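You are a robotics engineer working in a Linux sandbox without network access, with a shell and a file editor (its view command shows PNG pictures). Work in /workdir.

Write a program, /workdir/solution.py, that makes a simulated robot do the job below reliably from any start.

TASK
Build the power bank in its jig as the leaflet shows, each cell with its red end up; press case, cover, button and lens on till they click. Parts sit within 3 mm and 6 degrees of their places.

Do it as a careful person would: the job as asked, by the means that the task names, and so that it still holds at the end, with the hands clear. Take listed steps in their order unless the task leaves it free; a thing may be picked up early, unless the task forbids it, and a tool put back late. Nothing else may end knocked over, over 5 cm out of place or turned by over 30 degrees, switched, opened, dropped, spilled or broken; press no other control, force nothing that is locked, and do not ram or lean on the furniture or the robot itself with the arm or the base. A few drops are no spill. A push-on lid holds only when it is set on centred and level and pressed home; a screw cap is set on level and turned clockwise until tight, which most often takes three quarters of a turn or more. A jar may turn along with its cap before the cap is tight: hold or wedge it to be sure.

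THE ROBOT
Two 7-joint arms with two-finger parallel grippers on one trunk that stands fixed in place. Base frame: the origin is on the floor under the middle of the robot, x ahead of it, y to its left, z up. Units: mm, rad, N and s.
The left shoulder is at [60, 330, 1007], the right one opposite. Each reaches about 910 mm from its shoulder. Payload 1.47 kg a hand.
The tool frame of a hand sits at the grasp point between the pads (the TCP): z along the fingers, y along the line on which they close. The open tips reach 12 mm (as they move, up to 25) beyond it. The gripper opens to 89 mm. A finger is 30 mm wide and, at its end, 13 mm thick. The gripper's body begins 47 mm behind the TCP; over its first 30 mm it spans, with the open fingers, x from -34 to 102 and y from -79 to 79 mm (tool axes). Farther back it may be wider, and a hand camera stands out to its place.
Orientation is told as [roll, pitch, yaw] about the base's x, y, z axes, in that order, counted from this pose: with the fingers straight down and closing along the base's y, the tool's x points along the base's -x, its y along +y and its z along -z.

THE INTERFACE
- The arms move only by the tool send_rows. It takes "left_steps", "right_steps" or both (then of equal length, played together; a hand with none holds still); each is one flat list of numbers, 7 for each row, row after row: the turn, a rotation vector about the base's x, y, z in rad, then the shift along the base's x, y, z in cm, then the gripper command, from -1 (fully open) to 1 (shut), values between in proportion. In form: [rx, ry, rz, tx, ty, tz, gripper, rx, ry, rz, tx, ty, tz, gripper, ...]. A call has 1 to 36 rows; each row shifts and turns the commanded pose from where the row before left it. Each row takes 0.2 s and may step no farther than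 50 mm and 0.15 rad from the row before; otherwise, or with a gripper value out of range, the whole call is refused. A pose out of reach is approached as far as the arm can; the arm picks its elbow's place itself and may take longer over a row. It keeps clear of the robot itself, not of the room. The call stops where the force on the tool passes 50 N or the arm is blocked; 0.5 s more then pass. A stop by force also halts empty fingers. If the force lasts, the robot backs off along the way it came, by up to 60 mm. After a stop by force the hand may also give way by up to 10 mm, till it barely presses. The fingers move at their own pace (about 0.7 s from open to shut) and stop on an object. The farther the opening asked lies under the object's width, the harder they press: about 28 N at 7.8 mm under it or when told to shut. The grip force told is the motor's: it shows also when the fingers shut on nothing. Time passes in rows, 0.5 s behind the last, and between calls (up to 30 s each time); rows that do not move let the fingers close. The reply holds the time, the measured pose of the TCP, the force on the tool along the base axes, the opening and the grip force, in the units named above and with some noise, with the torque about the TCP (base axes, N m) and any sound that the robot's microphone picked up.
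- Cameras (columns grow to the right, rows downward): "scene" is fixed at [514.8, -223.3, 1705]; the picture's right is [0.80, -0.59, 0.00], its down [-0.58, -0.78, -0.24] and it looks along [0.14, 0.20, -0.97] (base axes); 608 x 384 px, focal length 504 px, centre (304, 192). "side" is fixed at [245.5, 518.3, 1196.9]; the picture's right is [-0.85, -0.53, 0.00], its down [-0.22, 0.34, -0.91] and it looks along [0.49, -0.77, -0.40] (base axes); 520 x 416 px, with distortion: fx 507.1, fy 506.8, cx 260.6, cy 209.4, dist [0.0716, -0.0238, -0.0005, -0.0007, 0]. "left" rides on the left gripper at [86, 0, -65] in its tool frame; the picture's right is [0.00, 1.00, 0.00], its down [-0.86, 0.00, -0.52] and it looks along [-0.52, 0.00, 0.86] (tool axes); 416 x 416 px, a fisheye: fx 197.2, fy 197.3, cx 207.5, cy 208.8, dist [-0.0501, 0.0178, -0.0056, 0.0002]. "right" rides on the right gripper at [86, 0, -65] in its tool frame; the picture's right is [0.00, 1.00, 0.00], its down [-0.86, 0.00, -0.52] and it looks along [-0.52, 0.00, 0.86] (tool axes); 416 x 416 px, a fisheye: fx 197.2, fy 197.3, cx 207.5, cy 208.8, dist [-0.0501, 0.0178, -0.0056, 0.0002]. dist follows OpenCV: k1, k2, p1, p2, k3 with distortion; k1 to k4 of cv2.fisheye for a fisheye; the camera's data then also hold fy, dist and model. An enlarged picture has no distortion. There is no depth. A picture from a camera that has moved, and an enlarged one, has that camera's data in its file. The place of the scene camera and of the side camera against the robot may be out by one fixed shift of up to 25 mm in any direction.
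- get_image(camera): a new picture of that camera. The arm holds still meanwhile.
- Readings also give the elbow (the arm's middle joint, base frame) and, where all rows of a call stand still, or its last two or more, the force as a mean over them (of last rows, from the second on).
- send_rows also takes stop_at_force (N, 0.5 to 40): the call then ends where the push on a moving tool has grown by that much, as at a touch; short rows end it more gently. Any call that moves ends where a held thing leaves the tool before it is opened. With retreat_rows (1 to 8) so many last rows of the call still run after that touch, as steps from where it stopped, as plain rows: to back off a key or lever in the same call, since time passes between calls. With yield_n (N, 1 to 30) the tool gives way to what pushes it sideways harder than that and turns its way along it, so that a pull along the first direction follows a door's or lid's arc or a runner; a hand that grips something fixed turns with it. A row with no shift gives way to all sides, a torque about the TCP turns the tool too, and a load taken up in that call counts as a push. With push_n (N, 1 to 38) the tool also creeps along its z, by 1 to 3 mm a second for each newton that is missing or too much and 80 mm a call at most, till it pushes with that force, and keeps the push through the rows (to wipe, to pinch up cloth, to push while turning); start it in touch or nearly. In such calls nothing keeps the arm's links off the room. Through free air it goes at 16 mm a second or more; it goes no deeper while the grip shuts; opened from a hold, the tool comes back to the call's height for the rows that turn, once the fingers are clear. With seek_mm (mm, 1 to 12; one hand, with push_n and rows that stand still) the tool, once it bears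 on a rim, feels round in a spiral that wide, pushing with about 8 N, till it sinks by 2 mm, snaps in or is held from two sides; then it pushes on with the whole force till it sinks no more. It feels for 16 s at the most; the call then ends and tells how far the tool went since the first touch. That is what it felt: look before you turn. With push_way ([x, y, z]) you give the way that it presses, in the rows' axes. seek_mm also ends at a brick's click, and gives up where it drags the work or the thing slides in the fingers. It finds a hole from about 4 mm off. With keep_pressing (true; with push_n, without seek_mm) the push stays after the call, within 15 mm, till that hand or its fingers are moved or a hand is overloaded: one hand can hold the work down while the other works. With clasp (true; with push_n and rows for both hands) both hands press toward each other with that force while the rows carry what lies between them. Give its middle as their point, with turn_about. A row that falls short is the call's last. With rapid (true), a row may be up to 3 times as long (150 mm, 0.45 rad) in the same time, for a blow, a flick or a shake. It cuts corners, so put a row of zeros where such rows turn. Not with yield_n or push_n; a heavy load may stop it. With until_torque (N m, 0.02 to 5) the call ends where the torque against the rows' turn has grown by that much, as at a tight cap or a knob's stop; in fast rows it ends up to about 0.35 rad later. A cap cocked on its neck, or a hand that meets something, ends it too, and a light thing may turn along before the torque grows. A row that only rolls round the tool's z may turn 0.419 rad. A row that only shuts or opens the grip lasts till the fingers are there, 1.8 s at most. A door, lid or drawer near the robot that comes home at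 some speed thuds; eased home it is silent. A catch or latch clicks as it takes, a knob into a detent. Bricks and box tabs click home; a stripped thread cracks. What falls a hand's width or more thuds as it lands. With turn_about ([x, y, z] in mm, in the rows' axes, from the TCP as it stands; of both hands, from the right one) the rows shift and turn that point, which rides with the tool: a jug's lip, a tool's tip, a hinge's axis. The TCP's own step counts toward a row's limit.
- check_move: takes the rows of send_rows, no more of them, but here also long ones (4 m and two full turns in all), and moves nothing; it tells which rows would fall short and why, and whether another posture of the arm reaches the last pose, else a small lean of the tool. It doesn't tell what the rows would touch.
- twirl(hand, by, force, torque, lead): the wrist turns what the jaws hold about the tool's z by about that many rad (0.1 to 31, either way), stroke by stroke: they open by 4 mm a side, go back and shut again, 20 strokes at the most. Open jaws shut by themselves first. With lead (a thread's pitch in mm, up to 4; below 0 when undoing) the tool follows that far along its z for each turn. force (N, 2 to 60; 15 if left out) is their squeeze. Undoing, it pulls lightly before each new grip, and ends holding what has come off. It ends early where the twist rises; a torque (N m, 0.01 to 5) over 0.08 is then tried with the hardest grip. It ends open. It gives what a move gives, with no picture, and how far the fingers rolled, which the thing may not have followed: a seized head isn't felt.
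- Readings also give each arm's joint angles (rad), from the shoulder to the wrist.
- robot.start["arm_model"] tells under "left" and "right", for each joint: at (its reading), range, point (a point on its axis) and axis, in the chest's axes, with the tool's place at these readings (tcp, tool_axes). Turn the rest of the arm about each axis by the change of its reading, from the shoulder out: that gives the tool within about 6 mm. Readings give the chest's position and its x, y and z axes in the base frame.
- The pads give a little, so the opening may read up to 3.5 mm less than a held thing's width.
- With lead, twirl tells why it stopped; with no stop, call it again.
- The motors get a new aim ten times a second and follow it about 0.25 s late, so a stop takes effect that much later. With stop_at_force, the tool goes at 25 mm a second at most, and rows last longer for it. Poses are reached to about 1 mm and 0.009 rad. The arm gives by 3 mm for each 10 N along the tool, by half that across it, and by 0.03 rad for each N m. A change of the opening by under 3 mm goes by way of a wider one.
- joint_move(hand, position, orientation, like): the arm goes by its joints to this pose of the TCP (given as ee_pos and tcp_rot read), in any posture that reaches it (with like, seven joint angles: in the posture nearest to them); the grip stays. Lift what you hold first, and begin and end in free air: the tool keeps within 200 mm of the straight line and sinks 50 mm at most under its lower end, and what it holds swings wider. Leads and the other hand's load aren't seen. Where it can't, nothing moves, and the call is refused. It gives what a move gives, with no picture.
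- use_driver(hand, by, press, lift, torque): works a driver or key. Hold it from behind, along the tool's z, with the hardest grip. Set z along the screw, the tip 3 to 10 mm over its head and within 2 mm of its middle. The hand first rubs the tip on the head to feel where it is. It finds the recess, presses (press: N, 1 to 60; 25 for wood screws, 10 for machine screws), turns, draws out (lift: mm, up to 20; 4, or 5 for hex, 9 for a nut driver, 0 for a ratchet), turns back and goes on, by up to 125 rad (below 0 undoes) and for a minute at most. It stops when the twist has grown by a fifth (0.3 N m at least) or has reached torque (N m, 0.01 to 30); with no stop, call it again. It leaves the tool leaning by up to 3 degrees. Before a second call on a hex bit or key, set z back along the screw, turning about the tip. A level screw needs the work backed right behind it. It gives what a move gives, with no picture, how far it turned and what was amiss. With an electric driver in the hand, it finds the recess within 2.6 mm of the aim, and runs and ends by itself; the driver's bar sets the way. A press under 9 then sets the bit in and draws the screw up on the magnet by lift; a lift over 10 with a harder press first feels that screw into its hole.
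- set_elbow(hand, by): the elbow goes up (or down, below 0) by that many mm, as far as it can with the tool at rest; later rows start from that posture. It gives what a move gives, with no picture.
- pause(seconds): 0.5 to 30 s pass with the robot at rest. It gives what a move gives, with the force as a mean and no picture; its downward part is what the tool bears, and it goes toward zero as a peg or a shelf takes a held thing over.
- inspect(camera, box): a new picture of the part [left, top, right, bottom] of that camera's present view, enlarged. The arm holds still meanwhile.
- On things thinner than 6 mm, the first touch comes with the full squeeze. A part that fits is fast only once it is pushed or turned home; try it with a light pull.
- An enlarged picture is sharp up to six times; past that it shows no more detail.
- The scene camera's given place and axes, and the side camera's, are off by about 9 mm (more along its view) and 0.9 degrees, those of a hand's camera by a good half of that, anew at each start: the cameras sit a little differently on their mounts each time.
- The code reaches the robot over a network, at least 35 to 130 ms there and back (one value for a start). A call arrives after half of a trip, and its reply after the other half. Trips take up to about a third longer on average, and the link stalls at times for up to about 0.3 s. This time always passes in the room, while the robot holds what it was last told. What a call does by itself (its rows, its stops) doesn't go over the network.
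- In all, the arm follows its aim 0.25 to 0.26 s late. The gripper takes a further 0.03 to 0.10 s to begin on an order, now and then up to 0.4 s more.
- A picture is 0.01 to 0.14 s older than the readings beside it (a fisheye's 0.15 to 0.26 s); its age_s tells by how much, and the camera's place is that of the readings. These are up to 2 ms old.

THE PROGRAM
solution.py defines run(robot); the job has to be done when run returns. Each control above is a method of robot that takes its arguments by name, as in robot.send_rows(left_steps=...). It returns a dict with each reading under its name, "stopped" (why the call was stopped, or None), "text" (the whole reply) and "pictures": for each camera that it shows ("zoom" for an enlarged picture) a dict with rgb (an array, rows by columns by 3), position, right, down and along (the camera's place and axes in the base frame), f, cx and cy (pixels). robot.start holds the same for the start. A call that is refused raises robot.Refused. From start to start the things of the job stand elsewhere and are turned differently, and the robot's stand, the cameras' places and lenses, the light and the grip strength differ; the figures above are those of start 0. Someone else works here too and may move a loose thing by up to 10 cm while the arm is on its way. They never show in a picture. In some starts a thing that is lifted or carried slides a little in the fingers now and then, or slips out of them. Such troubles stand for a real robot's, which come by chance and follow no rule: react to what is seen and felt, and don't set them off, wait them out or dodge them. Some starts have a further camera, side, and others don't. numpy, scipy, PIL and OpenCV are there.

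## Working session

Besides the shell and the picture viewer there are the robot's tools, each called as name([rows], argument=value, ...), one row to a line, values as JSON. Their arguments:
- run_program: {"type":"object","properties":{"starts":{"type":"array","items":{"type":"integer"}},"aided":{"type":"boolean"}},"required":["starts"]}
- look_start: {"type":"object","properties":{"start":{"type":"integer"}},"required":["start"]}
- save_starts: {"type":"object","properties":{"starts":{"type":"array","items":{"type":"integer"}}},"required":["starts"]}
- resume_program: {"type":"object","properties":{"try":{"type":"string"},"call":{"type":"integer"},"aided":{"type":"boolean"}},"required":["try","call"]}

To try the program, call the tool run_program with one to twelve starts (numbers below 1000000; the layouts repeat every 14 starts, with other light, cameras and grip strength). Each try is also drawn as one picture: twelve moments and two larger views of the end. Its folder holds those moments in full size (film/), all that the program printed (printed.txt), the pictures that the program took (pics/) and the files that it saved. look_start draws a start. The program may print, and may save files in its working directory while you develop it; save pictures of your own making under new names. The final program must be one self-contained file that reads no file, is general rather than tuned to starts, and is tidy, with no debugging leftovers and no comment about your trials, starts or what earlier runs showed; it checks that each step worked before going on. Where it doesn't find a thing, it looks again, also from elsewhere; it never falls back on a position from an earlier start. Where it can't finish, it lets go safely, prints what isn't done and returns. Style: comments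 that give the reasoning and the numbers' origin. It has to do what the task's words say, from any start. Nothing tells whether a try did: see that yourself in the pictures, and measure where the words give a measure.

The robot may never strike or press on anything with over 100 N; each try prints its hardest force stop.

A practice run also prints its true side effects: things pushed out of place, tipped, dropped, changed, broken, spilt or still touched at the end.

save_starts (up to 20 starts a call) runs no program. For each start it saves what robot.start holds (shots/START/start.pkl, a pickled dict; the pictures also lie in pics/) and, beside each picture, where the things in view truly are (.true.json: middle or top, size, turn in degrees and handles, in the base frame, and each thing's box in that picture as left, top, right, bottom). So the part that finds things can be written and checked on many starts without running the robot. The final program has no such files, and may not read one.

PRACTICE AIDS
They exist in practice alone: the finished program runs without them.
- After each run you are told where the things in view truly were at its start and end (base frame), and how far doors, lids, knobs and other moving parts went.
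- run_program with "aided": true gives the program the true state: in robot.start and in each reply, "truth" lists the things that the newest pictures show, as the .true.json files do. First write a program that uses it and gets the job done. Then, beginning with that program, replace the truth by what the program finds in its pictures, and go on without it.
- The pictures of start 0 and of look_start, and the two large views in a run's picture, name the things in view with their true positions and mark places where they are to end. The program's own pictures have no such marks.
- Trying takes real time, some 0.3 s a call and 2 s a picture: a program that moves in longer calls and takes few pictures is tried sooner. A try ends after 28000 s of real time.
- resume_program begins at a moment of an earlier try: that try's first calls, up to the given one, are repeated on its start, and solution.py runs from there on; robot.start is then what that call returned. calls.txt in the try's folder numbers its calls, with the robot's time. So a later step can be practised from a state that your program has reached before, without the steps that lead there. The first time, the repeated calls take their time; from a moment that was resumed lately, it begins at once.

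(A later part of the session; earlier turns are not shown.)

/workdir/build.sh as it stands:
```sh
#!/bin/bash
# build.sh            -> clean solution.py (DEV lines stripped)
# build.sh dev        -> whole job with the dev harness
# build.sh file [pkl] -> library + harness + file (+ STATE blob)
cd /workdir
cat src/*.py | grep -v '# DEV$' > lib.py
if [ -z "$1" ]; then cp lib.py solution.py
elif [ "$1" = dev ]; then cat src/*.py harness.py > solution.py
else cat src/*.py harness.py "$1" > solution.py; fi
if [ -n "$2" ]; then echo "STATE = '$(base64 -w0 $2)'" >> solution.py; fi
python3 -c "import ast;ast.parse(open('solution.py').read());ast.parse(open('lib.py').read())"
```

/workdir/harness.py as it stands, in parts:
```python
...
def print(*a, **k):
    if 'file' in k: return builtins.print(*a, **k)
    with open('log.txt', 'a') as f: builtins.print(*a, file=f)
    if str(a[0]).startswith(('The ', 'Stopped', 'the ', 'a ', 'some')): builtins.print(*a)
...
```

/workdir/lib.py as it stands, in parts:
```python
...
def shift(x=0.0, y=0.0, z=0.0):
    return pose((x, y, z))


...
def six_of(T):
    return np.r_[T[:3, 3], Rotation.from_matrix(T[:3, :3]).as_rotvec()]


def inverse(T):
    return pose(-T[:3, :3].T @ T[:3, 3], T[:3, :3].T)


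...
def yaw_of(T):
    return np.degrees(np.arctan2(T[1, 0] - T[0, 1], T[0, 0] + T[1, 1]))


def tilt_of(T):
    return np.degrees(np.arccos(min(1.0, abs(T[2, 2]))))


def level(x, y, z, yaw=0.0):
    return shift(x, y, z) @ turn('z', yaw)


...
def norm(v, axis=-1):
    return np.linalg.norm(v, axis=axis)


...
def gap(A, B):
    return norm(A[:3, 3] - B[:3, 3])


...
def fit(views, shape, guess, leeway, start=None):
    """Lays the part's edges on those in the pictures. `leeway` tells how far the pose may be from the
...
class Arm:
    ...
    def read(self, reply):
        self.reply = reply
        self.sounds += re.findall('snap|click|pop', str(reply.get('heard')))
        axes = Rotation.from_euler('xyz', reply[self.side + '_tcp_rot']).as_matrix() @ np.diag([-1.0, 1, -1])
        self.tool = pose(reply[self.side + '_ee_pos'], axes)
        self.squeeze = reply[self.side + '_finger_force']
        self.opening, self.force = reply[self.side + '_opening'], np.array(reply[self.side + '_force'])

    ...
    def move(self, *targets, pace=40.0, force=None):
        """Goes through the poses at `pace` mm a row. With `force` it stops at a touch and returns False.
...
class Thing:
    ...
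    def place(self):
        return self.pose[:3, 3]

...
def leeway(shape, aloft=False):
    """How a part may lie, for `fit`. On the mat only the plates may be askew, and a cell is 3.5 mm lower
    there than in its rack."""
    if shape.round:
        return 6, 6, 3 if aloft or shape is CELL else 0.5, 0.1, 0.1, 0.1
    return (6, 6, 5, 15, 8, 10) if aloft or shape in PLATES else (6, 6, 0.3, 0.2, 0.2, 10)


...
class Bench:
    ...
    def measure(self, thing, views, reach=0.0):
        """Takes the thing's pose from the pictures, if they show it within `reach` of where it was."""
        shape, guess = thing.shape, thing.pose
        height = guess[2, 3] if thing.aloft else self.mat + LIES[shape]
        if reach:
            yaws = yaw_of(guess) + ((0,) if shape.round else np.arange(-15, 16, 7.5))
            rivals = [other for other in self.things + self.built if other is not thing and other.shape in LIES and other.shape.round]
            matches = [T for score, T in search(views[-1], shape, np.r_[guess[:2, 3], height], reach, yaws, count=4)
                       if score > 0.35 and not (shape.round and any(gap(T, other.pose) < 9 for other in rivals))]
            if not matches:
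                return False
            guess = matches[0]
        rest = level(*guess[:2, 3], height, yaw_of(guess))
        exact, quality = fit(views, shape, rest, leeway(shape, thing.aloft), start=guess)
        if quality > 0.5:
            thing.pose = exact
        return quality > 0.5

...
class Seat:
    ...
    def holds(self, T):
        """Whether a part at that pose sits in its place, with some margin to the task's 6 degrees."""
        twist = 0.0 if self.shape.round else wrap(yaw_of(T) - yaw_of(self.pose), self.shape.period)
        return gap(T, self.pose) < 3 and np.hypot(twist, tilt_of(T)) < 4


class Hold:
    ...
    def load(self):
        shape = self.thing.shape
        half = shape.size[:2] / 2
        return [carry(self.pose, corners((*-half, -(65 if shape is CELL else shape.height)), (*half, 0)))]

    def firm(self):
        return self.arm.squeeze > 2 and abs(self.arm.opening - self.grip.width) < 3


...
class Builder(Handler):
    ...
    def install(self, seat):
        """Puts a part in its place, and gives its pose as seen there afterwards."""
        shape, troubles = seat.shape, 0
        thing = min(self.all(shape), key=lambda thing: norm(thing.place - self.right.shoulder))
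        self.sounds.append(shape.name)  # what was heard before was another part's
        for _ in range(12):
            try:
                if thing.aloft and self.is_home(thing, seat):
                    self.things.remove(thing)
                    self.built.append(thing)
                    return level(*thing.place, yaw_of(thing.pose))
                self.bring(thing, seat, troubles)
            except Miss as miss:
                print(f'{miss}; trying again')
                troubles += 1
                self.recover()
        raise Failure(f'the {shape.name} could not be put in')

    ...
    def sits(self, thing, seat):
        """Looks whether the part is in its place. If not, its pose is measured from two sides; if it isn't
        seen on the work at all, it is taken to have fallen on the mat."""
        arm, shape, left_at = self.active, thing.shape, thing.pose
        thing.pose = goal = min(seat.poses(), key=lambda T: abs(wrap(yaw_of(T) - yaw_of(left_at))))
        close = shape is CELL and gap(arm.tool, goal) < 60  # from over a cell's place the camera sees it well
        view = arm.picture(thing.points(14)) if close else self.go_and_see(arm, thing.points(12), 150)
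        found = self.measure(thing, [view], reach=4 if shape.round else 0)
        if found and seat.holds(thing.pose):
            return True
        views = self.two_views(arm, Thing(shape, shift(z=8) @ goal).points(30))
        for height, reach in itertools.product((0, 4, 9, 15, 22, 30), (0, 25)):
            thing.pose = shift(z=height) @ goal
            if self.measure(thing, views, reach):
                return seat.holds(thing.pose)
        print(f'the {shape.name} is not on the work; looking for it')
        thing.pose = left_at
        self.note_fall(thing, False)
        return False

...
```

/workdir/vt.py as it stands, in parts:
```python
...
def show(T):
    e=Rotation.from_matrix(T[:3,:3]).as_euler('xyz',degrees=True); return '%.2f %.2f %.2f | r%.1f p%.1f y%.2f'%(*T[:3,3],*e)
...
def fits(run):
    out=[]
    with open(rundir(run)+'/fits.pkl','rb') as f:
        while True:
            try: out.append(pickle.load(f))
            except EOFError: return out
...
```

```bash
cd /workdir && cat > ed.py <<'EOF'
def sub(path, old, new):
    path='/workdir/'+path
    s=open(path).read()
    assert s.count(old)==1, (path, s.count(old), old)
    open(path,'w').write(s.replace(old,new))
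def between(path, a, b, new):
    path='/workdir/'+path
    s=open(path).read(); i=s.index(a); j=s.index(b,i+1) if b else len(s)
    open(path,'w').write(s[:i]+new+s[j:])
EOF
python3 - <<'EOF'
from ed import *
sub('src/50_handling.py',"return self.arm.squeeze > 2 and abs(self.arm.opening - self.grip.width) < 3","return self.arm.squeeze > 2 and max(self.grip.shut + 1.2, self.grip.width - 3.5) < self.arm.opening < self.grip.width + 3")
sub('src/40_bench.py',"any(gap(T, other.pose) < 9 for other in rivals))]","any(norm(T[:2, 3] - other.place[:2]) < 9 for other in rivals))]")
sub('src/60_job.py','''        if found and seat.holds(thing.pose):
            return True
''','''        if found and seat.holds(thing.pose):  # at its known height the picture tells its place more exactly
            rest = level(*thing.place[:2], goal[2, 3], yaw_of(thing.pose))
            thing.pose = fit([view], shape, rest, (3, 3, 0.2, 0.3, 0.3, 0.1 if shape.round else 4))[0]
            print('   at', show(thing.pose), (thing.pose - goal)[:3, 3])  # DEV
            return True
''')
sub('src/60_job.py','''        except Miss as miss:
            print(miss)
''','''        except Miss:
            if hold.firm():  # then it goes straight down on whatever is there
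                arm.move(shift(z=self.mat - arm.aim[2, 3]) @ arm.aim, pace=4, force=3.5)
''')
EOF
./build.sh dev; cat > t18.py <<'EOF'
from vt import *
import lib
for run in ['24.1','24.3','24.10']:
    V=load(run)
    for f in fits(run):
        v=V[f['views'][0]]; sh=getattr(lib,f['shape'])
        if f['shape'] in('CELL','BUTTON','LENS') and v.tag and tuple(f['leeway'][:2])==(3,3) and f['kw'].get('span')==2.5:
            g=f['guess']; g=level(*g[:3,3],np.degrees(np.arctan2(v.tool[1,0],v.tool[0,0])))
            T,q=fit([v],sh,g,(.25,3,3,.1,.1,.1)); print(run,v.id,f['shape'],'hand',six_of(inverse(g)@T)[:3],'q %.2f'%q)
        elif tuple(f['leeway']) in ((3,3,3,8,6,4),(3,3,2,.1,.1,.1)) and v.tag:
            g=f['guess']
            T,q=fit([v],sh,g,leeway(sh,True)); T2,q2=fit([v],sh,level(*T[:2,3],g[2,3],yaw_of(T)),(3,3,.2,.3,.3,4))
            print(run,v.id,f['shape'],'check',(T-g)[:3,3],'q %.2f tilt %.1f'%(q,tilt_of(T)),'fixed',show(T2),'q %.2f'%q2)
EOF
python3 t18.py
```

```text
24.1 23 BLUE check [ 0.4   0.28 -0.38] q 1.00 tilt 0.5 fixed 592.32 -117.81 749.52 | r-0.0 p-0.1 y90.00 q 1.00
24.1 30 GREY check [-0.74 -0.76  0.86] q 0.98 tilt 0.2 fixed 591.16 -118.67 772.03 | r0.0 p-0.1 y89.88 q 0.98
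24.1 32 CELL hand [-0.    0.    0.52] q 1.00
24.1 33 CELL hand [ 0.    0.01 -0.02] q 1.00
24.1 34 CELL hand [ 0.   -0.01  0.  ] q 1.00
24.1 37 CELL hand [-0.   -0.41  0.31] q 1.00
24.1 40 CELL hand [ 0.   -0.7  -0.07] q 1.00
24.1 43 CELL hand [ 0.   -0.15  0.04] q 1.00
24.1 46 CELL hand [-0.    0.03  0.18] q 1.00
24.1 49 CELL hand [-0.01  0.86  0.99] q 1.00
24.1 52 CELL hand [ 0.    0.27 -0.14] q 1.00
24.1 55 CELL hand [0.   1.12 0.05] q 1.00
24.1 62 BLACK check [ 0.41 -0.44  0.24] q 0.99 tilt 0.2 fixed 591.35 -118.50 815.90 | r-0.0 p-0.0 y89.62 q 0.98
24.1 66 RED check [-0.5   0.51  0.29] q 0.95 tilt 0.5 fixed 590.85 -118.07 817.75 | r-0.0 p0.0 y90.08 q 0.94
24.1 70 YELLOW check [0.57 0.85 0.25] q 0.97 tilt 0.3 fixed 591.89 -117.64 819.56 | r0.1 p-0.1 y89.63 q 0.97
24.1 74 BOARD check [-0.24 -0.13  0.51] q 0.93 tilt 1.2 fixed 591.12 -118.85 821.41 | r0.0 p-0.1 y-89.02 q 0.90
24.1 78 CASE check [0.47 0.43 0.5 ] q 1.00 tilt 0.3 fixed 591.82 -118.14 830.86 | r-0.0 p-0.0 y89.49 q 1.00
24.1 83 COVER check [0.33 0.04 0.96] q 0.90 tilt 0.4 fixed 592.10 -118.10 833.41 | r-0.2 p0.0 y-90.56 q 0.90
24.1 86 BUTTON hand [-0.02  0.51  2.6 ] q 1.00
24.3 26 BLUE check [-0.37  0.81 -0.3 ] q 1.00 tilt 0.3 fixed 591.52 -117.48 749.66 | r0.0 p-0.0 y89.85 q 1.00
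24.3 30 GREY check [ 0.43 -0.21  1.  ] q 0.98 tilt 0.1 fixed 592.32 -118.30 772.21 | r0.0 p-0.3 y89.71 q 0.98
24.3 32 CELL hand [ 0.   -0.04 -0.01] q 1.00
24.3 35 CELL hand [ 0.    0.03 -0.04] q 1.00
24.3 38 CELL hand [ 0.   -0.29 -0.25] q 1.00
24.3 41 CELL hand [-0.    0.25  0.27] q 1.00
24.3 44 CELL hand [ 0.   -0.1   0.06] q 1.00
24.3 47 CELL hand [-0.    0.46  0.17] q 1.00
24.3 50 CELL hand [ 0.    0.47 -0.  ] q 1.00
24.3 53 CELL hand [ 0.   -0.41 -0.2 ] q 1.00
24.3 60 BLACK check [-0.02 -0.22  0.05] q 0.93 tilt 0.1 fixed 592.39 -117.96 815.98 | r-0.0 p-0.0 y89.82 q 0.93
24.3 66 RED check [-0.03  0.1   0.5 ] q 0.99 tilt 0.4 fixed 592.34 -117.90 818.00 | r0.0 p0.0 y89.61 q 0.99
24.3 70 YELLOW check [-0.15 -0.19  0.07] q 1.00 tilt 0.2 fixed 592.23 -118.13 819.57 | r-0.0 p-0.1 y90.00 q 1.00
24.3 74 BOARD check [ 0.44 -0.47  0.23] q 0.94 tilt 1.0 fixed 592.79 -118.37 821.54 | r-0.1 p0.1 y-89.94 q 0.94
24.3 80 CASE check [-0.3  -0.21  0.55] q 1.00 tilt 0.1 fixed 592.09 -118.21 831.07 | r-0.0 p0.1 y89.94 q 1.00
24.3 85 COVER check [ 0.25 -0.25  0.79] q 0.96 tilt 0.5 fixed 592.24 -118.46 833.35 | r-0.2 p0.0 y-90.06 q 0.95
24.3 88 BUTTON hand [-0.01  0.12  1.97] q 1.00
24.10 26 BLUE check [ 0.01  0.6  -0.88] q 1.00 tilt 0.9 fixed 591.45 -117.81 749.58 | r-0.0 p-0.0 y89.65 q 1.00
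24.10 30 GREY check [0.82 0.58 1.11] q 0.99 tilt 0.1 fixed 592.30 -117.88 772.28 | r0.0 p0.2 y90.09 q 0.99
24.10 32 CELL hand [ 0.   -0.9  -0.01] q 1.00
24.10 35 CELL hand [ 0.   -0.17  0.13] q 1.00
24.10 38 CELL hand [-0.   -1.64  0.33] q 1.00
24.10 41 CELL hand [-0.  -0.3  0.3] q 1.00
24.10 44 CELL hand [-0.    0.96  0.24] q 1.00
24.10 47 CELL hand [ 0.   -0.76 -0.11] q 1.00
24.10 50 CELL hand [ 0.   -1.11 -0.18] q 1.00
24.10 53 CELL hand [-0.   -0.93  0.55] q 1.00
24.10 60 BLACK check [ 0.94 -0.61  0.06] q 0.97 tilt 0.4 fixed 592.55 -118.21 815.99 | r-0.1 p-0.0 y90.30 q 0.97
24.10 64 RED check [-0.29  0.12  0.76] q 0.96 tilt 0.3 fixed 592.20 -118.11 818.13 | r0.0 p-0.0 y90.65 q 0.96
24.10 68 YELLOW check [-0.6  -0.07 -0.02] q 1.00 tilt 0.2 fixed 591.94 -118.28 819.52 | r-0.1 p-0.0 y90.51 q 1.00
24.10 72 BOARD check [ 0.16 -0.16  0.11] q 0.99 tilt 1.2 fixed 592.71 -118.37 821.32 | r0.4 p-0.0 y-88.96 q 0.99
24.10 76 CASE check [-0.18 -0.    0.81] q 1.00 tilt 0.1 fixed 592.35 -118.25 831.23 | r0.0 p0.1 y90.25 q 1.00
24.10 81 COVER check [-0.21 -0.32  1.15] q 0.98 tilt 0.4 fixed 592.08 -118.56 833.65 | r-0.2 p0.1 y-89.67 q 0.98
24.10 84 BUTTON hand [-0.01 -0.    1.11] q 1.00
24.10 85 BUTTON check [ 0.57 -0.02 -0.75] q 1.00 tilt 0.0 fixed 582.66 -130.40 837.44 | r0.0 p-0.0 y0.00 q 1.00
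24.10 88 LENS hand [-0.    0.09  0.38] q 1.00
24.10 89 LENS hand [ 0.    0.   -0.08] q 1.00
24.10 90 LENS hand [ 0.   -0.07  0.07] q 1.00
24.10 91 LENS check [-0.04  0.15  0.86] q 0.67 tilt 0.0 fixed 592.32 -151.09 838.25 | r0.0 p0.0 y-0.01 q 0.67
```

run_program(starts=[2,5,6,7,9,11,12,13,14,15,17,18])

```text
start 2: the program ran to its end; ended at 888 s after 565 calls; force stops 1, the hardest at 50 N; side effects: none; picture: runs/027_start2/film.png
truly, at the start (base frame, mm): blue contact plate middle [560.0, 58.0, 744.0], turned -86.0 degrees; grey cell spacer middle [566.0, -296.0, 748.0], turned -85.0 degrees; round cell middle [714.0, -55.0, 773.0], turned -92.0 degrees; round cell middle [712.0, -105.0, 773.0], turned -92.0 degrees; round cell middle [710.0, -155.0, 773.0], turned -92.0 degrees; round cell middle [708.0, -205.0, 773.0], turned -92.0 degrees; round cell middle [666.0, -53.0, 773.0], turned -92.0 degrees; round cell middle [664.0, -103.0, 773.0], turned -92.0 degrees; round cell middle [662.0, -153.0, 773.0], turned -92.0 degrees; round cell middle [660.0, -203.0, 773.0], turned -92.0 degrees; black cell spacer middle [667.0, 65.0, 747.0], turned -77.0 degrees; red contact plate middle [688.0, -306.0, 742.0], turned -94.0 degrees; insulating plate middle [745.0, 67.0, 745.0], turned -90.0 degrees; power board middle [809.0, -34.0, 749.0], turned -80.0 degrees; orange case middle [816.0, -298.0, 774.0], turned -83.0 degrees; top cover middle [782.0, -159.0, 740.0], turned -81.0 degrees
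truly, at the end (base frame, mm): blue contact plate middle [592.0, -118.0, 750.0], turned -90.0 degrees; grey cell spacer middle [592.0, -119.0, 761.0], turned -90.0 degrees; round cell middle [581.0, -150.0, 783.0], turned -95.0 degrees; round cell middle [581.0, -129.0, 783.0], turned -95.0 degrees; round cell middle [581.0, -108.0, 783.0], turned -89.0 degrees; round cell middle [603.0, -151.0, 783.0], turned -94.0 degrees; round cell middle [581.0, -86.0, 783.0], turned -90.0 degrees; round cell middle [603.0, -129.0, 783.0], turned -95.0 degrees; round cell middle [603.0, -108.0, 783.0], turned -90.0 degrees; round cell middle [603.0, -86.0, 783.0], turned -95.0 degrees; black cell spacer middle [592.0, -118.0, 815.0], turned -90.0 degrees; red contact plate middle [592.0, -118.0, 817.0], turned -90.0 degrees; insulating plate middle [592.0, -118.0, 819.0], turned -90.0 degrees; power board middle [592.0, -119.0, 825.0], turned -90.0 degrees; orange case middle [592.0, -118.0, 794.0], turned -90.0 degrees; top cover middle [592.0, -118.0, 831.0], turned -90.0 degrees
the right arm stopped in row 8 (right hand): the held thing left the tool; the commanded pose is now the measured one; trying again
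the orange case is not where it was seen; trying again
the orange case is not where it was seen; trying again
the fingers did not get the button; trying again
The power bank is built.

start 5: the program ran to its end; ended at 662 s after 376 calls; force stops 0; side effects: none; picture: runs/027_start5/film.png
truly, at the start (base frame, mm): blue contact plate middle [557.0, 57.0, 744.0], turned -85.0 degrees; grey cell spacer middle [566.0, -299.0, 748.0], turned -94.0 degrees; round cell middle [726.0, -49.0, 773.0], turned -86.0 degrees; round cell middle [729.0, -99.0, 773.0], turned -86.0 degrees; round cell middle [732.0, -149.0, 773.0], turned -86.0 degrees; round cell middle [735.0, -199.0, 773.0], turned -86.0 degrees; round cell middle [678.0, -52.0, 773.0], turned -86.0 degrees; round cell middle [681.0, -102.0, 773.0], turned -86.0 degrees; round cell middle [684.0, -152.0, 773.0], turned -86.0 degrees; round cell middle [687.0, -202.0, 773.0], turned -86.0 degrees; black cell spacer middle [645.0, 56.0, 747.0], turned -99.0 degrees; red contact plate middle [649.0, -301.0, 745.0], turned -102.0 degrees; insulating plate middle [733.0, 66.0, 745.0], turned -77.0 degrees; power board middle [844.0, -25.0, 747.0], turned -81.0 degrees; orange case middle [765.0, -301.0, 774.0], turned -93.0 degrees; top cover middle [804.0, -148.0, 740.0], turned -74.0 degrees
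truly, at the end (base frame, mm): blue contact plate middle [592.0, -118.0, 750.0], turned -90.0 degrees; grey cell spacer middle [593.0, -118.0, 761.0], turned -90.0 degrees; round cell middle [582.0, -150.0, 783.0], turned -90.0 degrees; round cell middle [582.0, -128.0, 783.0], turned -89.0 degrees; round cell middle [582.0, -107.0, 783.0], turned -84.0 degrees; round cell middle [582.0, -86.0, 783.0], turned -83.0 degrees; round cell middle [603.0, -150.0, 783.0], turned -83.0 degrees; round cell middle [603.0, -129.0, 783.0], turned -84.0 degrees; round cell middle [603.0, -107.0, 783.0], turned -86.0 degrees; round cell middle [603.0, -86.0, 783.0], turned -84.0 degrees; black cell spacer middle [593.0, -118.0, 815.0], turned -90.0 degrees; red contact plate middle [592.0, -118.0, 817.0], turned -91.0 degrees; insulating plate middle [593.0, -118.0, 819.0], turned -90.0 degrees; power board middle [844.0, -25.0, 747.0], turned -81.0 degrees; orange case middle [765.0, -301.0, 774.0], turned -93.0 degrees; top cover middle [804.0, -148.0, 740.0], turned -74.0 degrees
Traceback (most recent call last):
  File "solution.py", line 1353, in run
    builder.steps()
    ~~~~~~~~~~~~~^^
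  File "solution.py", line 1331, in steps
    self.install(Seat(shape, pins @ shift(z=height), 10.8 - height, pins[2, 3]))
    ~~~~~~~~~~~~^^^^^^^^^^^^^^^^^^^^^^^^^^^^^^^^^^^^^^^^^^^^^^^^^^^^^^^^^^^^^^^^
  File "solution.py", line 1229, in install
    self.bring(thing, seat, troubles)
    ~~~~~~~~~~^^^^^^^^^^^^^^^^^^^^^^^
  File "solution.py", line 1243, in bring
    return self.flatten(thing)
           ~~~~~~~~~~~~^^^^^^^
  File "solution.py", line 1200, in flatten
    raise Failure(f'the {thing.shape.name} lies askew where no finger gets at it')
<run_path>.Failure: the power board lies askew where no finger gets at it
Stopped: the power board lies askew where no finger gets at it. Not done: power board, orange case, top cover, button, lens.

start 6: the program ran to its end; ended at 822 s after 495 calls; force stops 0; side effects: none; picture: runs/027_start6/film.png
truly, at the start (base frame, mm): blue contact plate middle [594.0, 61.0, 744.0], turned -86.0 degrees; grey cell spacer middle [569.0, -294.0, 748.0], turned -69.0 degrees; round cell middle [709.0, -55.0, 773.0], turned -83.0 degrees; round cell middle [715.0, -104.0, 773.0], turned -83.0 degrees; round cell middle [721.0, -154.0, 773.0], turned -83.0 degrees; round cell middle [726.0, -204.0, 773.0], turned -83.0 degrees; round cell middle [661.0, -60.0, 773.0], turned -83.0 degrees; round cell middle [667.0, -110.0, 773.0], turned -83.0 degrees; round cell middle [673.0, -160.0, 773.0], turned -83.0 degrees; round cell middle [679.0, -209.0, 773.0], turned -83.0 degrees; black cell spacer middle [669.0, 50.0, 747.0], turned -95.0 degrees; red contact plate middle [666.0, -301.0, 745.0], turned -87.0 degrees; insulating plate middle [760.0, 70.0, 744.0], turned -92.0 degrees; power board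 middle [853.0, 1.0, 746.0], turned -90.0 degrees; orange case middle [776.0, -300.0, 774.0], turned -89.0 degrees; top cover middle [837.0, -173.0, 740.0], turned -78.0 degrees
truly, at the end (base frame, mm): blue contact plate middle [593.0, -118.0, 750.0], turned -90.0 degrees; grey cell spacer middle [593.0, -118.0, 761.0], turned -90.0 degrees; round cell middle [582.0, -150.0, 783.0], turned -87.0 degrees; round cell middle [582.0, -129.0, 783.0], turned -83.0 degrees; round cell middle [582.0, -107.0, 783.0], turned -83.0 degrees; round cell middle [582.0, -86.0, 783.0], turned -84.0 degrees; round cell middle [603.0, -150.0, 783.0], turned -77.0 degrees; round cell middle [603.0, -129.0, 783.0], turned -88.0 degrees; round cell middle [603.0, -107.0, 783.0], turned -84.0 degrees; round cell middle [603.0, -86.0, 783.0], turned -77.0 degrees; black cell spacer middle [593.0, -118.0, 815.0], turned -90.0 degrees; red contact plate middle [593.0, -118.0, 817.0], turned -90.0 degrees; insulating plate middle [593.0, -118.0, 819.0], turned -89.0 degrees; power board middle [593.0, -119.0, 825.0], turned -89.0 degrees; orange case middle [592.0, -118.0, 794.0], turned -90.0 degrees; top cover middle [592.0, -118.0, 831.0], turned -90.0 degrees
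The power bank is built.

start 7: the program ran to its end; ended at 816 s after 495 calls; force stops 0; side effects: none; picture: runs/027_start7/film.png
truly, at the start (base frame, mm): blue contact plate middle [559.0, 66.0, 744.0], turned -94.0 degrees; grey cell spacer middle [574.0, -299.0, 748.0], turned -104.0 degrees; round cell middle [713.0, -26.0, 773.0], turned -77.0 degrees; round cell middle [724.0, -75.0, 773.0], turned -77.0 degrees; round cell middle [735.0, -124.0, 773.0], turned -77.0 degrees; round cell middle [746.0, -173.0, 773.0], turned -77.0 degrees; round cell middle [666.0, -37.0, 773.0], turned -77.0 degrees; round cell middle [677.0, -86.0, 773.0], turned -77.0 degrees; round cell middle [688.0, -134.0, 773.0], turned -77.0 degrees; round cell middle [700.0, -183.0, 773.0], turned -77.0 degrees; black cell spacer middle [660.0, 67.0, 747.0], turned -90.0 degrees; red contact plate middle [657.0, -276.0, 745.0], turned -80.0 degrees; insulating plate middle [746.0, 71.0, 745.0], turned -87.0 degrees; power board middle [817.0, -54.0, 749.0], turned -103.0 degrees; orange case middle [762.0, -296.0, 774.0], turned -83.0 degrees; top cover middle [842.0, -218.0, 740.0], turned -84.0 degrees
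truly, at the end (base frame, mm): blue contact plate middle [592.0, -118.0, 750.0], turned -91.0 degrees; grey cell spacer middle [592.0, -118.0, 761.0], turned -90.0 degrees; round cell middle [582.0, -150.0, 783.0], turned -70.0 degrees; round cell middle [582.0, -128.0, 783.0], turned -74.0 degrees; round cell middle [582.0, -107.0, 783.0], turned -79.0 degrees; round cell middle [582.0, -85.0, 783.0], turned -71.0 degrees; round cell middle [603.0, -150.0, 783.0], turned -79.0 degrees; round cell middle [603.0, -129.0, 783.0], turned -79.0 degrees; round cell middle [603.0, -107.0, 783.0], turned -79.0 degrees; round cell middle [603.0, -86.0, 783.0], turned -80.0 degrees; black cell spacer middle [593.0, -118.0, 815.0], turned -91.0 degrees; red contact plate middle [592.0, -118.0, 817.0], turned -90.0 degrees; insulating plate middle [593.0, -118.0, 819.0], turned -90.0 degrees; power board middle [592.0, -118.0, 825.0], turned -90.0 degrees; orange case middle [592.0, -118.0, 794.0], turned -90.0 degrees; top cover middle [592.0, -118.0, 831.0], turned -91.0 degrees
the fingers did not get the red contact plate; trying again
The power bank is built.

start 9: the program ran to its end; ended at 880 s after 543 calls; force stops 0; side effects: none; picture: runs/027_start9/film.png
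truly, at the start (base frame, mm): blue contact plate middle [578.0, 59.0, 745.0], turned -108.0 degrees; grey cell spacer middle [592.0, -304.0, 748.0], turned -88.0 degrees; round cell middle [737.0, -44.0, 773.0], turned -94.0 degrees; round cell middle [733.0, -94.0, 773.0], turned -94.0 degrees; round cell middle [730.0, -143.0, 773.0], turned -94.0 degrees; round cell middle [726.0, -193.0, 773.0], turned -94.0 degrees; round cell middle [689.0, -40.0, 773.0], turned -94.0 degrees; round cell middle [686.0, -90.0, 773.0], turned -94.0 degrees; round cell middle [682.0, -140.0, 773.0], turned -94.0 degrees; round cell middle [678.0, -190.0, 773.0], turned -94.0 degrees; black cell spacer middle [668.0, 54.0, 747.0], turned -88.0 degrees; red contact plate middle [675.0, -301.0, 744.0], turned -91.0 degrees; insulating plate middle [744.0, 72.0, 745.0], turned -89.0 degrees; power board middle [808.0, -60.0, 749.0], turned -74.0 degrees; orange case middle [747.0, -296.0, 774.0], turned -82.0 degrees; top cover middle [841.0, -198.0, 740.0], turned -95.0 degrees
truly, at the end (base frame, mm): blue contact plate middle [592.0, -119.0, 750.0], turned -89.0 degrees; grey cell spacer middle [593.0, -119.0, 761.0], turned -90.0 degrees; round cell middle [582.0, -151.0, 783.0], turned -92.0 degrees; round cell middle [582.0, -129.0, 783.0], turned -103.0 degrees; round cell middle [582.0, -108.0, 783.0], turned -103.0 degrees; round cell middle [604.0, -151.0, 783.0], turned -98.0 degrees; round cell middle [582.0, -86.0, 783.0], turned -94.0 degrees; round cell middle [604.0, -129.0, 783.0], turned -97.0 degrees; round cell middle [604.0, -108.0, 783.0], turned -94.0 degrees; round cell middle [604.0, -86.0, 783.0], turned -92.0 degrees; black cell spacer middle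 [593.0, -119.0, 815.0], turned -90.0 degrees; red contact plate middle [593.0, -119.0, 817.0], turned -90.0 degrees; insulating plate middle [593.0, -119.0, 819.0], turned -90.0 degrees; power board middle [593.0, -119.0, 825.0], turned -90.0 degrees; orange case middle [592.0, -119.0, 794.0], turned -90.0 degrees; top cover middle [592.0, -119.0, 831.0], turned -90.0 degrees
the left arm stopped in row 4 (left hand): the held thing left the tool; the commanded pose is now the measured one; trying again
the red contact plate is not where it was seen; trying again
the fingers did not get the button; trying again
the fingers did not get the lens; trying again
the fingers did not get the lens; trying again
The power bank is built.

start 11: the program ran to its end; ended at 953 s after 566 calls; force stops 0; side effects: none; picture: runs/027_start11/film.png
truly, at the start (base frame, mm): blue contact plate middle [564.0, 63.0, 745.0], turned -76.0 degrees; grey cell spacer middle [565.0, -305.0, 748.0], turned -89.0 degrees; round cell middle [701.0, -32.0, 773.0], turned -78.0 degrees; round cell middle [711.0, -81.0, 773.0], turned -78.0 degrees; round cell middle [722.0, -130.0, 773.0], turned -78.0 degrees; round cell middle [733.0, -179.0, 773.0], turned -78.0 degrees; round cell middle [654.0, -42.0, 773.0], turned -78.0 degrees; round cell middle [665.0, -91.0, 773.0], turned -78.0 degrees; round cell middle [675.0, -140.0, 773.0], turned -78.0 degrees; round cell middle [686.0, -189.0, 773.0], turned -78.0 degrees; black cell spacer middle [679.0, 54.0, 747.0], turned -94.0 degrees; red contact plate middle [681.0, -280.0, 743.0], turned -85.0 degrees; insulating plate middle [764.0, 68.0, 744.0], turned -85.0 degrees; power board middle [798.0,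 -53.0, 747.0], turned -88.0 degrees; orange case middle [755.0, -303.0, 774.0], turned -90.0 degrees; top cover middle [838.0, -243.0, 740.0], turned -85.0 degrees
truly, at the end (base frame, mm): blue contact plate middle [591.0, -118.0, 750.0], turned -90.0 degrees; grey cell spacer middle [592.0, -118.0, 761.0], turned -90.0 degrees; round cell middle [581.0, -151.0, 783.0], turned -75.0 degrees; round cell middle [582.0, -129.0, 783.0], turned -80.0 degrees; round cell middle [581.0, -107.0, 783.0], turned -80.0 degrees; round cell middle [581.0, -86.0, 783.0], turned -80.0 degrees; round cell middle [603.0, -151.0, 783.0], turned -74.0 degrees; round cell middle [603.0, -129.0, 783.0], turned -80.0 degrees; round cell middle [603.0, -108.0, 783.0], turned -79.0 degrees; round cell middle [603.0, -86.0, 783.0], turned -79.0 degrees; black cell spacer middle [592.0, -118.0, 815.0], turned -90.0 degrees; red contact plate middle [591.0, -119.0, 817.0], turned -90.0 degrees; insulating plate middle [592.0, -119.0, 819.0], turned -90.0 degrees; power board middle [592.0, -119.0, 825.0], turned -90.0 degrees; orange case middle [592.0, -118.0, 794.0], turned -90.0 degrees; top cover middle [592.0, -118.0, 831.0], turned -90.0 degrees
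the red contact plate is not where it was seen; trying again
the right arm stopped in row 7 (right hand): the held thing left the tool; the commanded pose is now the measured one; trying again
the right arm stopped in row 3 (right hand): the held thing left the tool; the commanded pose is now the measured one; trying again
the fingers did not get the lens; trying again
The power bank is built.

start 12: the program ran to its end; ended at 899 s after 517 calls; force stops 0; side effects: none; picture: runs/027_start12/film.png
truly, at the start (base frame, mm): blue contact plate middle [573.0, 58.0, 745.0], turned -82.0 degrees; grey cell spacer middle [569.0, -294.0, 748.0], turned -109.0 degrees; round cell middle [711.0, -41.0, 773.0], turned -93.0 degrees; round cell middle [709.0, -91.0, 773.0], turned -93.0 degrees; round cell middle [707.0, -141.0, 773.0], turned -93.0 degrees; round cell middle [705.0, -191.0, 773.0], turned -93.0 degrees; round cell middle [663.0, -39.0, 773.0], turned -93.0 degrees; round cell middle [661.0, -89.0, 773.0], turned -93.0 degrees; round cell middle [659.0, -139.0, 773.0], turned -93.0 degrees; round cell middle [657.0, -189.0, 773.0], turned -93.0 degrees; black cell spacer middle [653.0, 54.0, 747.0], turned -80.0 degrees; red contact plate middle [649.0, -296.0, 745.0], turned -100.0 degrees; insulating plate middle [728.0, 69.0, 744.0], turned -83.0 degrees; power board middle [775.0, -59.0, 742.0], turned -75.0 degrees; orange case middle [764.0, -295.0, 774.0], turned -87.0 degrees; top cover middle [846.0, -195.0, 740.0], turned -94.0 degrees
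truly, at the end (base frame, mm): blue contact plate middle [593.0, -119.0, 750.0], turned -90.0 degrees; grey cell spacer middle [592.0, -118.0, 761.0], turned -90.0 degrees; round cell middle [582.0, -151.0, 783.0], turned -94.0 degrees; round cell middle [582.0, -129.0, 783.0], turned -94.0 degrees; round cell middle [582.0, -108.0, 783.0], turned -95.0 degrees; round cell middle [603.0, -151.0, 783.0], turned -94.0 degrees; round cell middle [582.0, -86.0, 783.0], turned -90.0 degrees; round cell middle [603.0, -129.0, 783.0], turned -90.0 degrees; round cell middle [603.0, -108.0, 783.0], turned -94.0 degrees; round cell middle [603.0, -86.0, 783.0], turned -90.0 degrees; black cell spacer middle [592.0, -118.0, 815.0], turned -89.0 degrees; red contact plate middle [592.0, -119.0, 817.0], turned -90.0 degrees; insulating plate middle [592.0, -119.0, 819.0], turned -89.0 degrees; power board middle [593.0, -119.0, 825.0], turned -89.0 degrees; orange case middle [592.0, -118.0, 794.0], turned -89.0 degrees; top cover middle [592.0, -118.0, 831.0], turned -90.0 degrees
the black cell spacer is not where it was seen; trying again
the lens is not where it was seen; trying again
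The power bank is built.

start 13: the program ran to its end; ended at 861 s after 517 calls; force stops 0; side effects: none; picture: runs/027_start13/film.png
truly, at the start (base frame, mm): blue contact plate middle [582.0, 68.0, 745.0], turned -90.0 degrees; grey cell spacer middle [572.0, -306.0, 748.0], turned -88.0 degrees; round cell middle [746.0, -59.0, 773.0], turned -98.0 degrees; round cell middle [739.0, -109.0, 773.0], turned -98.0 degrees; round cell middle [732.0, -158.0, 773.0], turned -98.0 degrees; round cell middle [724.0, -208.0, 773.0], turned -98.0 degrees; round cell middle [698.0, -52.0, 773.0], turned -98.0 degrees; round cell middle [691.0, -102.0, 773.0], turned -98.0 degrees; round cell middle [684.0, -151.0, 773.0], turned -98.0 degrees; round cell middle [677.0, -201.0, 773.0], turned -98.0 degrees; black cell spacer middle [680.0, 41.0, 747.0], turned -88.0 degrees; red contact plate middle [653.0, -300.0, 745.0], turned -94.0 degrees; insulating plate middle [745.0, 67.0, 745.0], turned -90.0 degrees; power board middle [817.0, -29.0, 749.0], turned -87.0 degrees; orange case middle [747.0, -298.0, 774.0], turned -87.0 degrees; top cover middle [819.0, -181.0, 740.0], turned -83.0 degrees
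truly, at the end (base frame, mm): blue contact plate middle [592.0, -119.0, 750.0], turned -91.0 degrees; grey cell spacer middle [593.0, -118.0, 761.0], turned -90.0 degrees; round cell middle [582.0, -150.0, 783.0], turned -103.0 degrees; round cell middle [582.0, -128.0, 783.0], turned -103.0 degrees; round cell middle [581.0, -86.0, 783.0], turned -102.0 degrees; round cell middle [603.0, -150.0, 783.0], turned -102.0 degrees; round cell middle [582.0, -107.0, 783.0], turned -91.0 degrees; round cell middle [603.0, -129.0, 783.0], turned -104.0 degrees; round cell middle [603.0, -108.0, 783.0], turned -102.0 degrees; round cell middle [603.0, -86.0, 783.0], turned -91.0 degrees; black cell spacer middle [593.0, -118.0, 815.0], turned -90.0 degrees; red contact plate middle [593.0, -118.0, 817.0], turned -90.0 degrees; insulating plate middle [592.0, -118.0, 819.0], turned -90.0 degrees; power board middle [593.0, -118.0, 825.0], turned -90.0 degrees; orange case middle [592.0, -119.0, 794.0], turned -90.0 degrees; top cover middle [592.0, -119.0, 831.0], turned -90.0 degrees
the fingers did not get the power board; trying again
the fingers did not get the power board; trying again
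The power bank is built.

start 14: the program ran to its end; ended at 472 s after 280 calls; force stops 0; side effects: none; picture: runs/027_start14/film.png
truly, at the start (base frame, mm): blue contact plate middle [573.0, 61.0, 745.0], turned -84.0 degrees; grey cell spacer middle [593.0, -289.0, 748.0], turned -92.0 degrees; round cell middle [707.0, -58.0, 773.0], turned -87.0 degrees; round cell middle [710.0, -108.0, 773.0], turned -87.0 degrees; round cell middle [712.0, -157.0, 773.0], turned -87.0 degrees; round cell middle [715.0, -207.0, 773.0], turned -87.0 degrees; round cell middle [659.0, -60.0, 773.0], turned -87.0 degrees; round cell middle [662.0, -110.0, 773.0], turned -87.0 degrees; round cell middle [665.0, -160.0, 773.0], turned -87.0 degrees; round cell middle [667.0, -210.0, 773.0], turned -87.0 degrees; black cell spacer middle [672.0, 61.0, 747.0], turned -107.0 degrees; red contact plate middle [663.0, -306.0, 745.0], turned -85.0 degrees; insulating plate middle [743.0, 60.0, 745.0], turned -90.0 degrees; power board middle [825.0, 23.0, 742.0], turned -112.0 degrees; orange case middle [738.0, -300.0, 774.0], turned -94.0 degrees; top cover middle [777.0, -152.0, 740.0], turned -95.0 degrees
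truly, at the end (base frame, mm): blue contact plate middle [592.0, -118.0, 750.0], turned -89.0 degrees; grey cell spacer middle [592.0, -119.0, 761.0], turned -90.0 degrees; round cell middle [707.0, -58.0, 773.0], turned -87.0 degrees; round cell middle [710.0, -108.0, 773.0], turned -87.0 degrees; round cell middle [712.0, -157.0, 773.0], turned -87.0 degrees; round cell middle [693.0, -173.0, 759.0], turned -126.0 degrees; round cell middle [603.0, -151.0, 783.0], turned -84.0 degrees; round cell middle [603.0, -129.0, 783.0], turned -85.0 degrees; round cell middle [603.0, -108.0, 783.0], turned -84.0 degrees; round cell middle [602.0, -86.0, 783.0], turned -89.0 degrees; black cell spacer middle [672.0, 61.0, 747.0], turned -107.0 degrees; red contact plate middle [663.0, -306.0, 745.0], turned -85.0 degrees; insulating plate middle [743.0, 60.0, 745.0], turned -90.0 degrees; power board middle [825.0, 23.0, 742.0], turned -112.0 degrees; orange case middle [738.0, -300.0, 774.0], turned -94.0 degrees; top cover middle [777.0, -152.0, 740.0], turned -95.0 degrees
the right arm stopped in row 12 (right hand): the held thing left the tool; the commanded pose is now the measured one; trying again
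the fingers did not get the cell; trying again
the cell is not on the work; looking for it
Traceback (most recent call last):
  File "solution.py", line 1353, in run
    builder.steps()
    ~~~~~~~~~~~~~^^
  File "solution.py", line 1328, in steps
    self.install(Seat(CELL, grey @ shift(*at, 43.2), 22, self.mat + 79))
    ~~~~~~~~~~~~^^^^^^^^^^^^^^^^^^^^^^^^^^^^^^^^^^^^^^^^^^^^^^^^^^^^^^^^
  File "solution.py", line 1229, in install
    self.bring(thing, seat, troubles)
    ~~~~~~~~~~^^^^^^^^^^^^^^^^^^^^^^^
  File "solution.py", line 1240, in bring
    views = [] if known else [self.locate(thing)]
                              ~~~~~~~~~~~^^^^^^^
  File "solution.py", line 957, in locate
    self.refind(thing)
    ~~~~~~~~~~~^^^^^^^
  File "solution.py", line 962, in refind
    self.survey([thing.shape], thing.place)
    ~~~~~~~~~~~^^^^^^^^^^^^^^^^^^^^^^^^^^^^
  File "solution.py", line 912, in survey
    raise Failure('not found: ' + ', '.join(shape.name for shape in shapes))
<run_path>.Failure: not found: cell
Stopped: not found: cell. Not done: cell, black cell spacer, red contact plate, insulating plate, power board, orange case, top cover, button, lens.

start 15: the program ran to its end; ended at 932 s after 547 calls; force stops 0; side effects: none; picture: runs/027_start15/film.png
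truly, at the start (base frame, mm): blue contact plate middle [559.0, 64.0, 744.0], turned -87.0 degrees; grey cell spacer middle [583.0, -298.0, 748.0], turned -91.0 degrees; round cell middle [700.0, -51.0, 773.0], turned -91.0 degrees; round cell middle [699.0, -101.0, 773.0], turned -91.0 degrees; round cell middle [698.0, -151.0, 773.0], turned -91.0 degrees; round cell middle [697.0, -201.0, 773.0], turned -91.0 degrees; round cell middle [652.0, -50.0, 773.0], turned -91.0 degrees; round cell middle [651.0, -100.0, 773.0], turned -91.0 degrees; round cell middle [650.0, -150.0, 773.0], turned -91.0 degrees; round cell middle [649.0, -200.0, 773.0], turned -91.0 degrees; black cell spacer middle [671.0, 62.0, 747.0], turned -80.0 degrees; red contact plate middle [664.0, -297.0, 745.0], turned -98.0 degrees; insulating plate middle [754.0, 66.0, 745.0], turned -92.0 degrees; power board middle [774.0, -39.0, 742.0], turned -82.0 degrees; orange case middle [750.0, -298.0, 774.0], turned -91.0 degrees; top cover middle [820.0, -183.0, 740.0], turned -81.0 degrees
truly, at the end (base frame, mm): blue contact plate middle [592.0, -118.0, 750.0], turned -90.0 degrees; grey cell spacer middle [593.0, -118.0, 761.0], turned -90.0 degrees; round cell middle [582.0, -150.0, 783.0], turned -95.0 degrees; round cell middle [582.0, -128.0, 783.0], turned -92.0 degrees; round cell middle [582.0, -107.0, 783.0], turned -95.0 degrees; round cell middle [603.0, -150.0, 783.0], turned -95.0 degrees; round cell middle [582.0, -85.0, 783.0], turned -86.0 degrees; round cell middle [603.0, -128.0, 783.0], turned -86.0 degrees; round cell middle [603.0, -107.0, 783.0], turned -92.0 degrees; round cell middle [603.0, -86.0, 783.0], turned -95.0 degrees; black cell spacer middle [593.0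, -118.0, 815.0], turned -90.0 degrees; red contact plate middle [593.0, -118.0, 817.0], turned -89.0 degrees; insulating plate middle [592.0, -118.0, 819.0], turned -89.0 degrees; power board middle [593.0, -118.0, 825.0], turned -89.0 degrees; orange case middle [592.0, -118.0, 794.0], turned -90.0 degrees; top cover middle [592.0, -118.0, 831.0], turned -90.0 degrees
the red contact plate is not where it was seen; trying again
the fingers did not get the button; trying again
the fingers did not get the button; trying again
the fingers did not get the button; trying again
the fingers did not get the lens; trying again
The power bank is built.

start 17: the program ran to its end; ended at 821 s after 489 calls; force stops 0; side effects: none; picture: runs/027_start17/film.png
truly, at the start (base frame, mm): blue contact plate middle [564.0, 64.0, 745.0], turned -84.0 degrees; grey cell spacer middle [575.0, -303.0, 748.0], turned -90.0 degrees; round cell middle [708.0, -30.0, 773.0], turned -82.0 degrees; round cell middle [715.0, -79.0, 773.0], turned -82.0 degrees; round cell middle [722.0, -129.0, 773.0], turned -82.0 degrees; round cell middle [730.0, -178.0, 773.0], turned -82.0 degrees; round cell middle [660.0, -37.0, 773.0], turned -82.0 degrees; round cell middle [668.0, -86.0, 773.0], turned -82.0 degrees; round cell middle [675.0, -136.0, 773.0], turned -82.0 degrees; round cell middle [682.0, -185.0, 773.0], turned -82.0 degrees; black cell spacer middle [640.0, 68.0, 747.0], turned -97.0 degrees; red contact plate middle [660.0, -303.0, 745.0], turned -90.0 degrees; insulating plate middle [756.0, 68.0, 745.0], turned -97.0 degrees; power board middle [834.0, -58.0, 749.0], turned -98.0 degrees; orange case middle [729.0, -296.0, 774.0], turned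 -97.0 degrees; top cover middle [825.0, -224.0, 740.0], turned -109.0 degrees
truly, at the end (base frame, mm): blue contact plate middle [592.0, -118.0, 750.0], turned -90.0 degrees; grey cell spacer middle [592.0, -118.0, 761.0], turned -90.0 degrees; round cell middle [582.0, -150.0, 783.0], turned -77.0 degrees; round cell middle [582.0, -129.0, 783.0], turned -86.0 degrees; round cell middle [581.0, -107.0, 783.0], turned -78.0 degrees; round cell middle [581.0, -86.0, 783.0], turned -87.0 degrees; round cell middle [604.0, -150.0, 783.0], turned -78.0 degrees; round cell middle [603.0, -129.0, 783.0], turned -87.0 degrees; round cell middle [603.0, -107.0, 783.0], turned -78.0 degrees; round cell middle [603.0, -86.0, 783.0], turned -77.0 degrees; black cell spacer middle [592.0, -118.0, 815.0], turned -89.0 degrees; red contact plate middle [592.0, -118.0, 817.0], turned -89.0 degrees; insulating plate middle [592.0, -119.0, 819.0], turned -88.0 degrees; power board middle [592.0, -119.0, 825.0], turned -88.0 degrees; orange case middle [592.0, -118.0, 794.0], turned -89.0 degrees; top cover middle [652.0, -142.0, 754.0], turned -84.0 degrees
the right arm stopped in row 6 (right hand): the held thing left the tool; the commanded pose is now the measured one; trying again
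the red contact plate is not where it was seen; trying again
the right arm stopped in row 15 (right hand): the held thing left the tool; the commanded pose is now the measured one; trying again
the top cover is not on the work; looking for it
Traceback (most recent call last):
  File "solution.py", line 1353, in run
    builder.steps()
    ~~~~~~~~~~~~~^^
  File "solution.py", line 1333, in steps
    cover = self.upright(self.install(Seat(COVER, self.upright(case, 96.6), 4)), 96.6)
                         ~~~~~~~~~~~~^^^^^^^^^^^^^^^^^^^^^^^^^^^^^^^^^^^^^^^^^^
  File "solution.py", line 1229, in install
    self.bring(thing, seat, troubles)
    ~~~~~~~~~~^^^^^^^^^^^^^^^^^^^^^^^
  File "solution.py", line 1240, in bring
    views = [] if known else [self.locate(thing)]
                              ~~~~~~~~~~~^^^^^^^
  File "solution.py", line 957, in locate
    self.refind(thing)
    ~~~~~~~~~~~^^^^^^^
  File "solution.py", line 962, in refind
    self.survey([thing.shape], thing.place)
    ~~~~~~~~~~~^^^^^^^^^^^^^^^^^^^^^^^^^^^^
  File "solution.py", line 912, in survey
    raise Failure('not found: ' + ', '.join(shape.name for shape in shapes))
<run_path>.Failure: not found: top cover
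Stopped: not found: top cover. Not done: top cover, button, lens.

start 18: the program ran to its end; ended at 182 s after 94 calls; force stops 0; side effects: none; picture: runs/027_start18/film.png
truly, at the start (base frame, mm): blue contact plate middle [563.0, 61.0, 745.0], turned -87.0 degrees; grey cell spacer middle [590.0, -295.0, 748.0], turned -92.0 degrees; round cell middle [710.0, -35.0, 773.0], turned -77.0 degrees; round cell middle [721.0, -84.0, 773.0], turned -77.0 degrees; round cell middle [732.0, -133.0, 773.0], turned -77.0 degrees; round cell middle [743.0, -182.0, 773.0], turned -77.0 degrees; round cell middle [663.0, -46.0, 773.0], turned -77.0 degrees; round cell middle [674.0, -95.0, 773.0], turned -77.0 degrees; round cell middle [685.0, -144.0, 773.0], turned -77.0 degrees; round cell middle [696.0, -192.0, 773.0], turned -77.0 degrees; black cell spacer middle [676.0, 55.0, 747.0], turned -81.0 degrees; red contact plate middle [660.0, -303.0, 745.0], turned -90.0 degrees; insulating plate middle [754.0, 69.0, 745.0], turned -97.0 degrees; power board middle [818.0, 8.0, 746.0], turned -89.0 degrees; orange case middle [731.0, -284.0, 774.0], turned -87.0 degrees; top cover middle [839.0, -167.0, 740.0], turned -91.0 degrees
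truly, at the end (base frame, mm): blue contact plate middle [563.0, 61.0, 745.0], turned -87.0 degrees; grey cell spacer middle [590.0, -295.0, 748.0], turned -92.0 degrees; round cell middle [710.0, -35.0, 773.0], turned -77.0 degrees; round cell middle [721.0, -84.0, 773.0], turned -77.0 degrees; round cell middle [732.0, -133.0, 773.0], turned -77.0 degrees; round cell middle [743.0, -182.0, 773.0], turned -77.0 degrees; round cell middle [663.0, -46.0, 773.0], turned -77.0 degrees; round cell middle [674.0, -95.0, 773.0], turned -77.0 degrees; round cell middle [685.0, -144.0, 773.0], turned -77.0 degrees; round cell middle [696.0, -192.0, 773.0], turned -77.0 degrees; black cell spacer middle [676.0, 55.0, 747.0], turned -81.0 degrees; red contact plate middle [660.0, -303.0, 745.0], turned -90.0 degrees; insulating plate middle [754.0, 69.0, 745.0], turned -97.0 degrees; power board middle [818.0, 8.0, 746.0], turned -89.0 degrees; orange case middle [731.0, -284.0, 774.0], turned -87.0 degrees; top cover middle [839.0, -167.0, 740.0], turned -91.0 degrees
Traceback (most recent call last):
  File "solution.py", line 1352, in run
    builder.first_look()
    ~~~~~~~~~~~~~~~~~~^^
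  File "solution.py", line 924, in first_look
    self.survey([shape for shape in LIES if shape is not CELL] + [CELL] * (8 - len(tops)))
    ~~~~~~~~~~~^^^^^^^^^^^^^^^^^^^^^^^^^^^^^^^^^^^^^^^^^^^^^^^^^^^^^^^^^^^^^^^^^^^^^^^^^^^
  File "solution.py", line 912, in survey
    raise Failure('not found: ' + ', '.join(shape.name for shape in shapes))
<run_path>.Failure: not found: black cell spacer
Stopped: not found: black cell spacer. Not done: blue contact plate, grey cell spacer, cell, black cell spacer, red contact plate, insulating plate, power board, orange case, top cover, button, lens.
```

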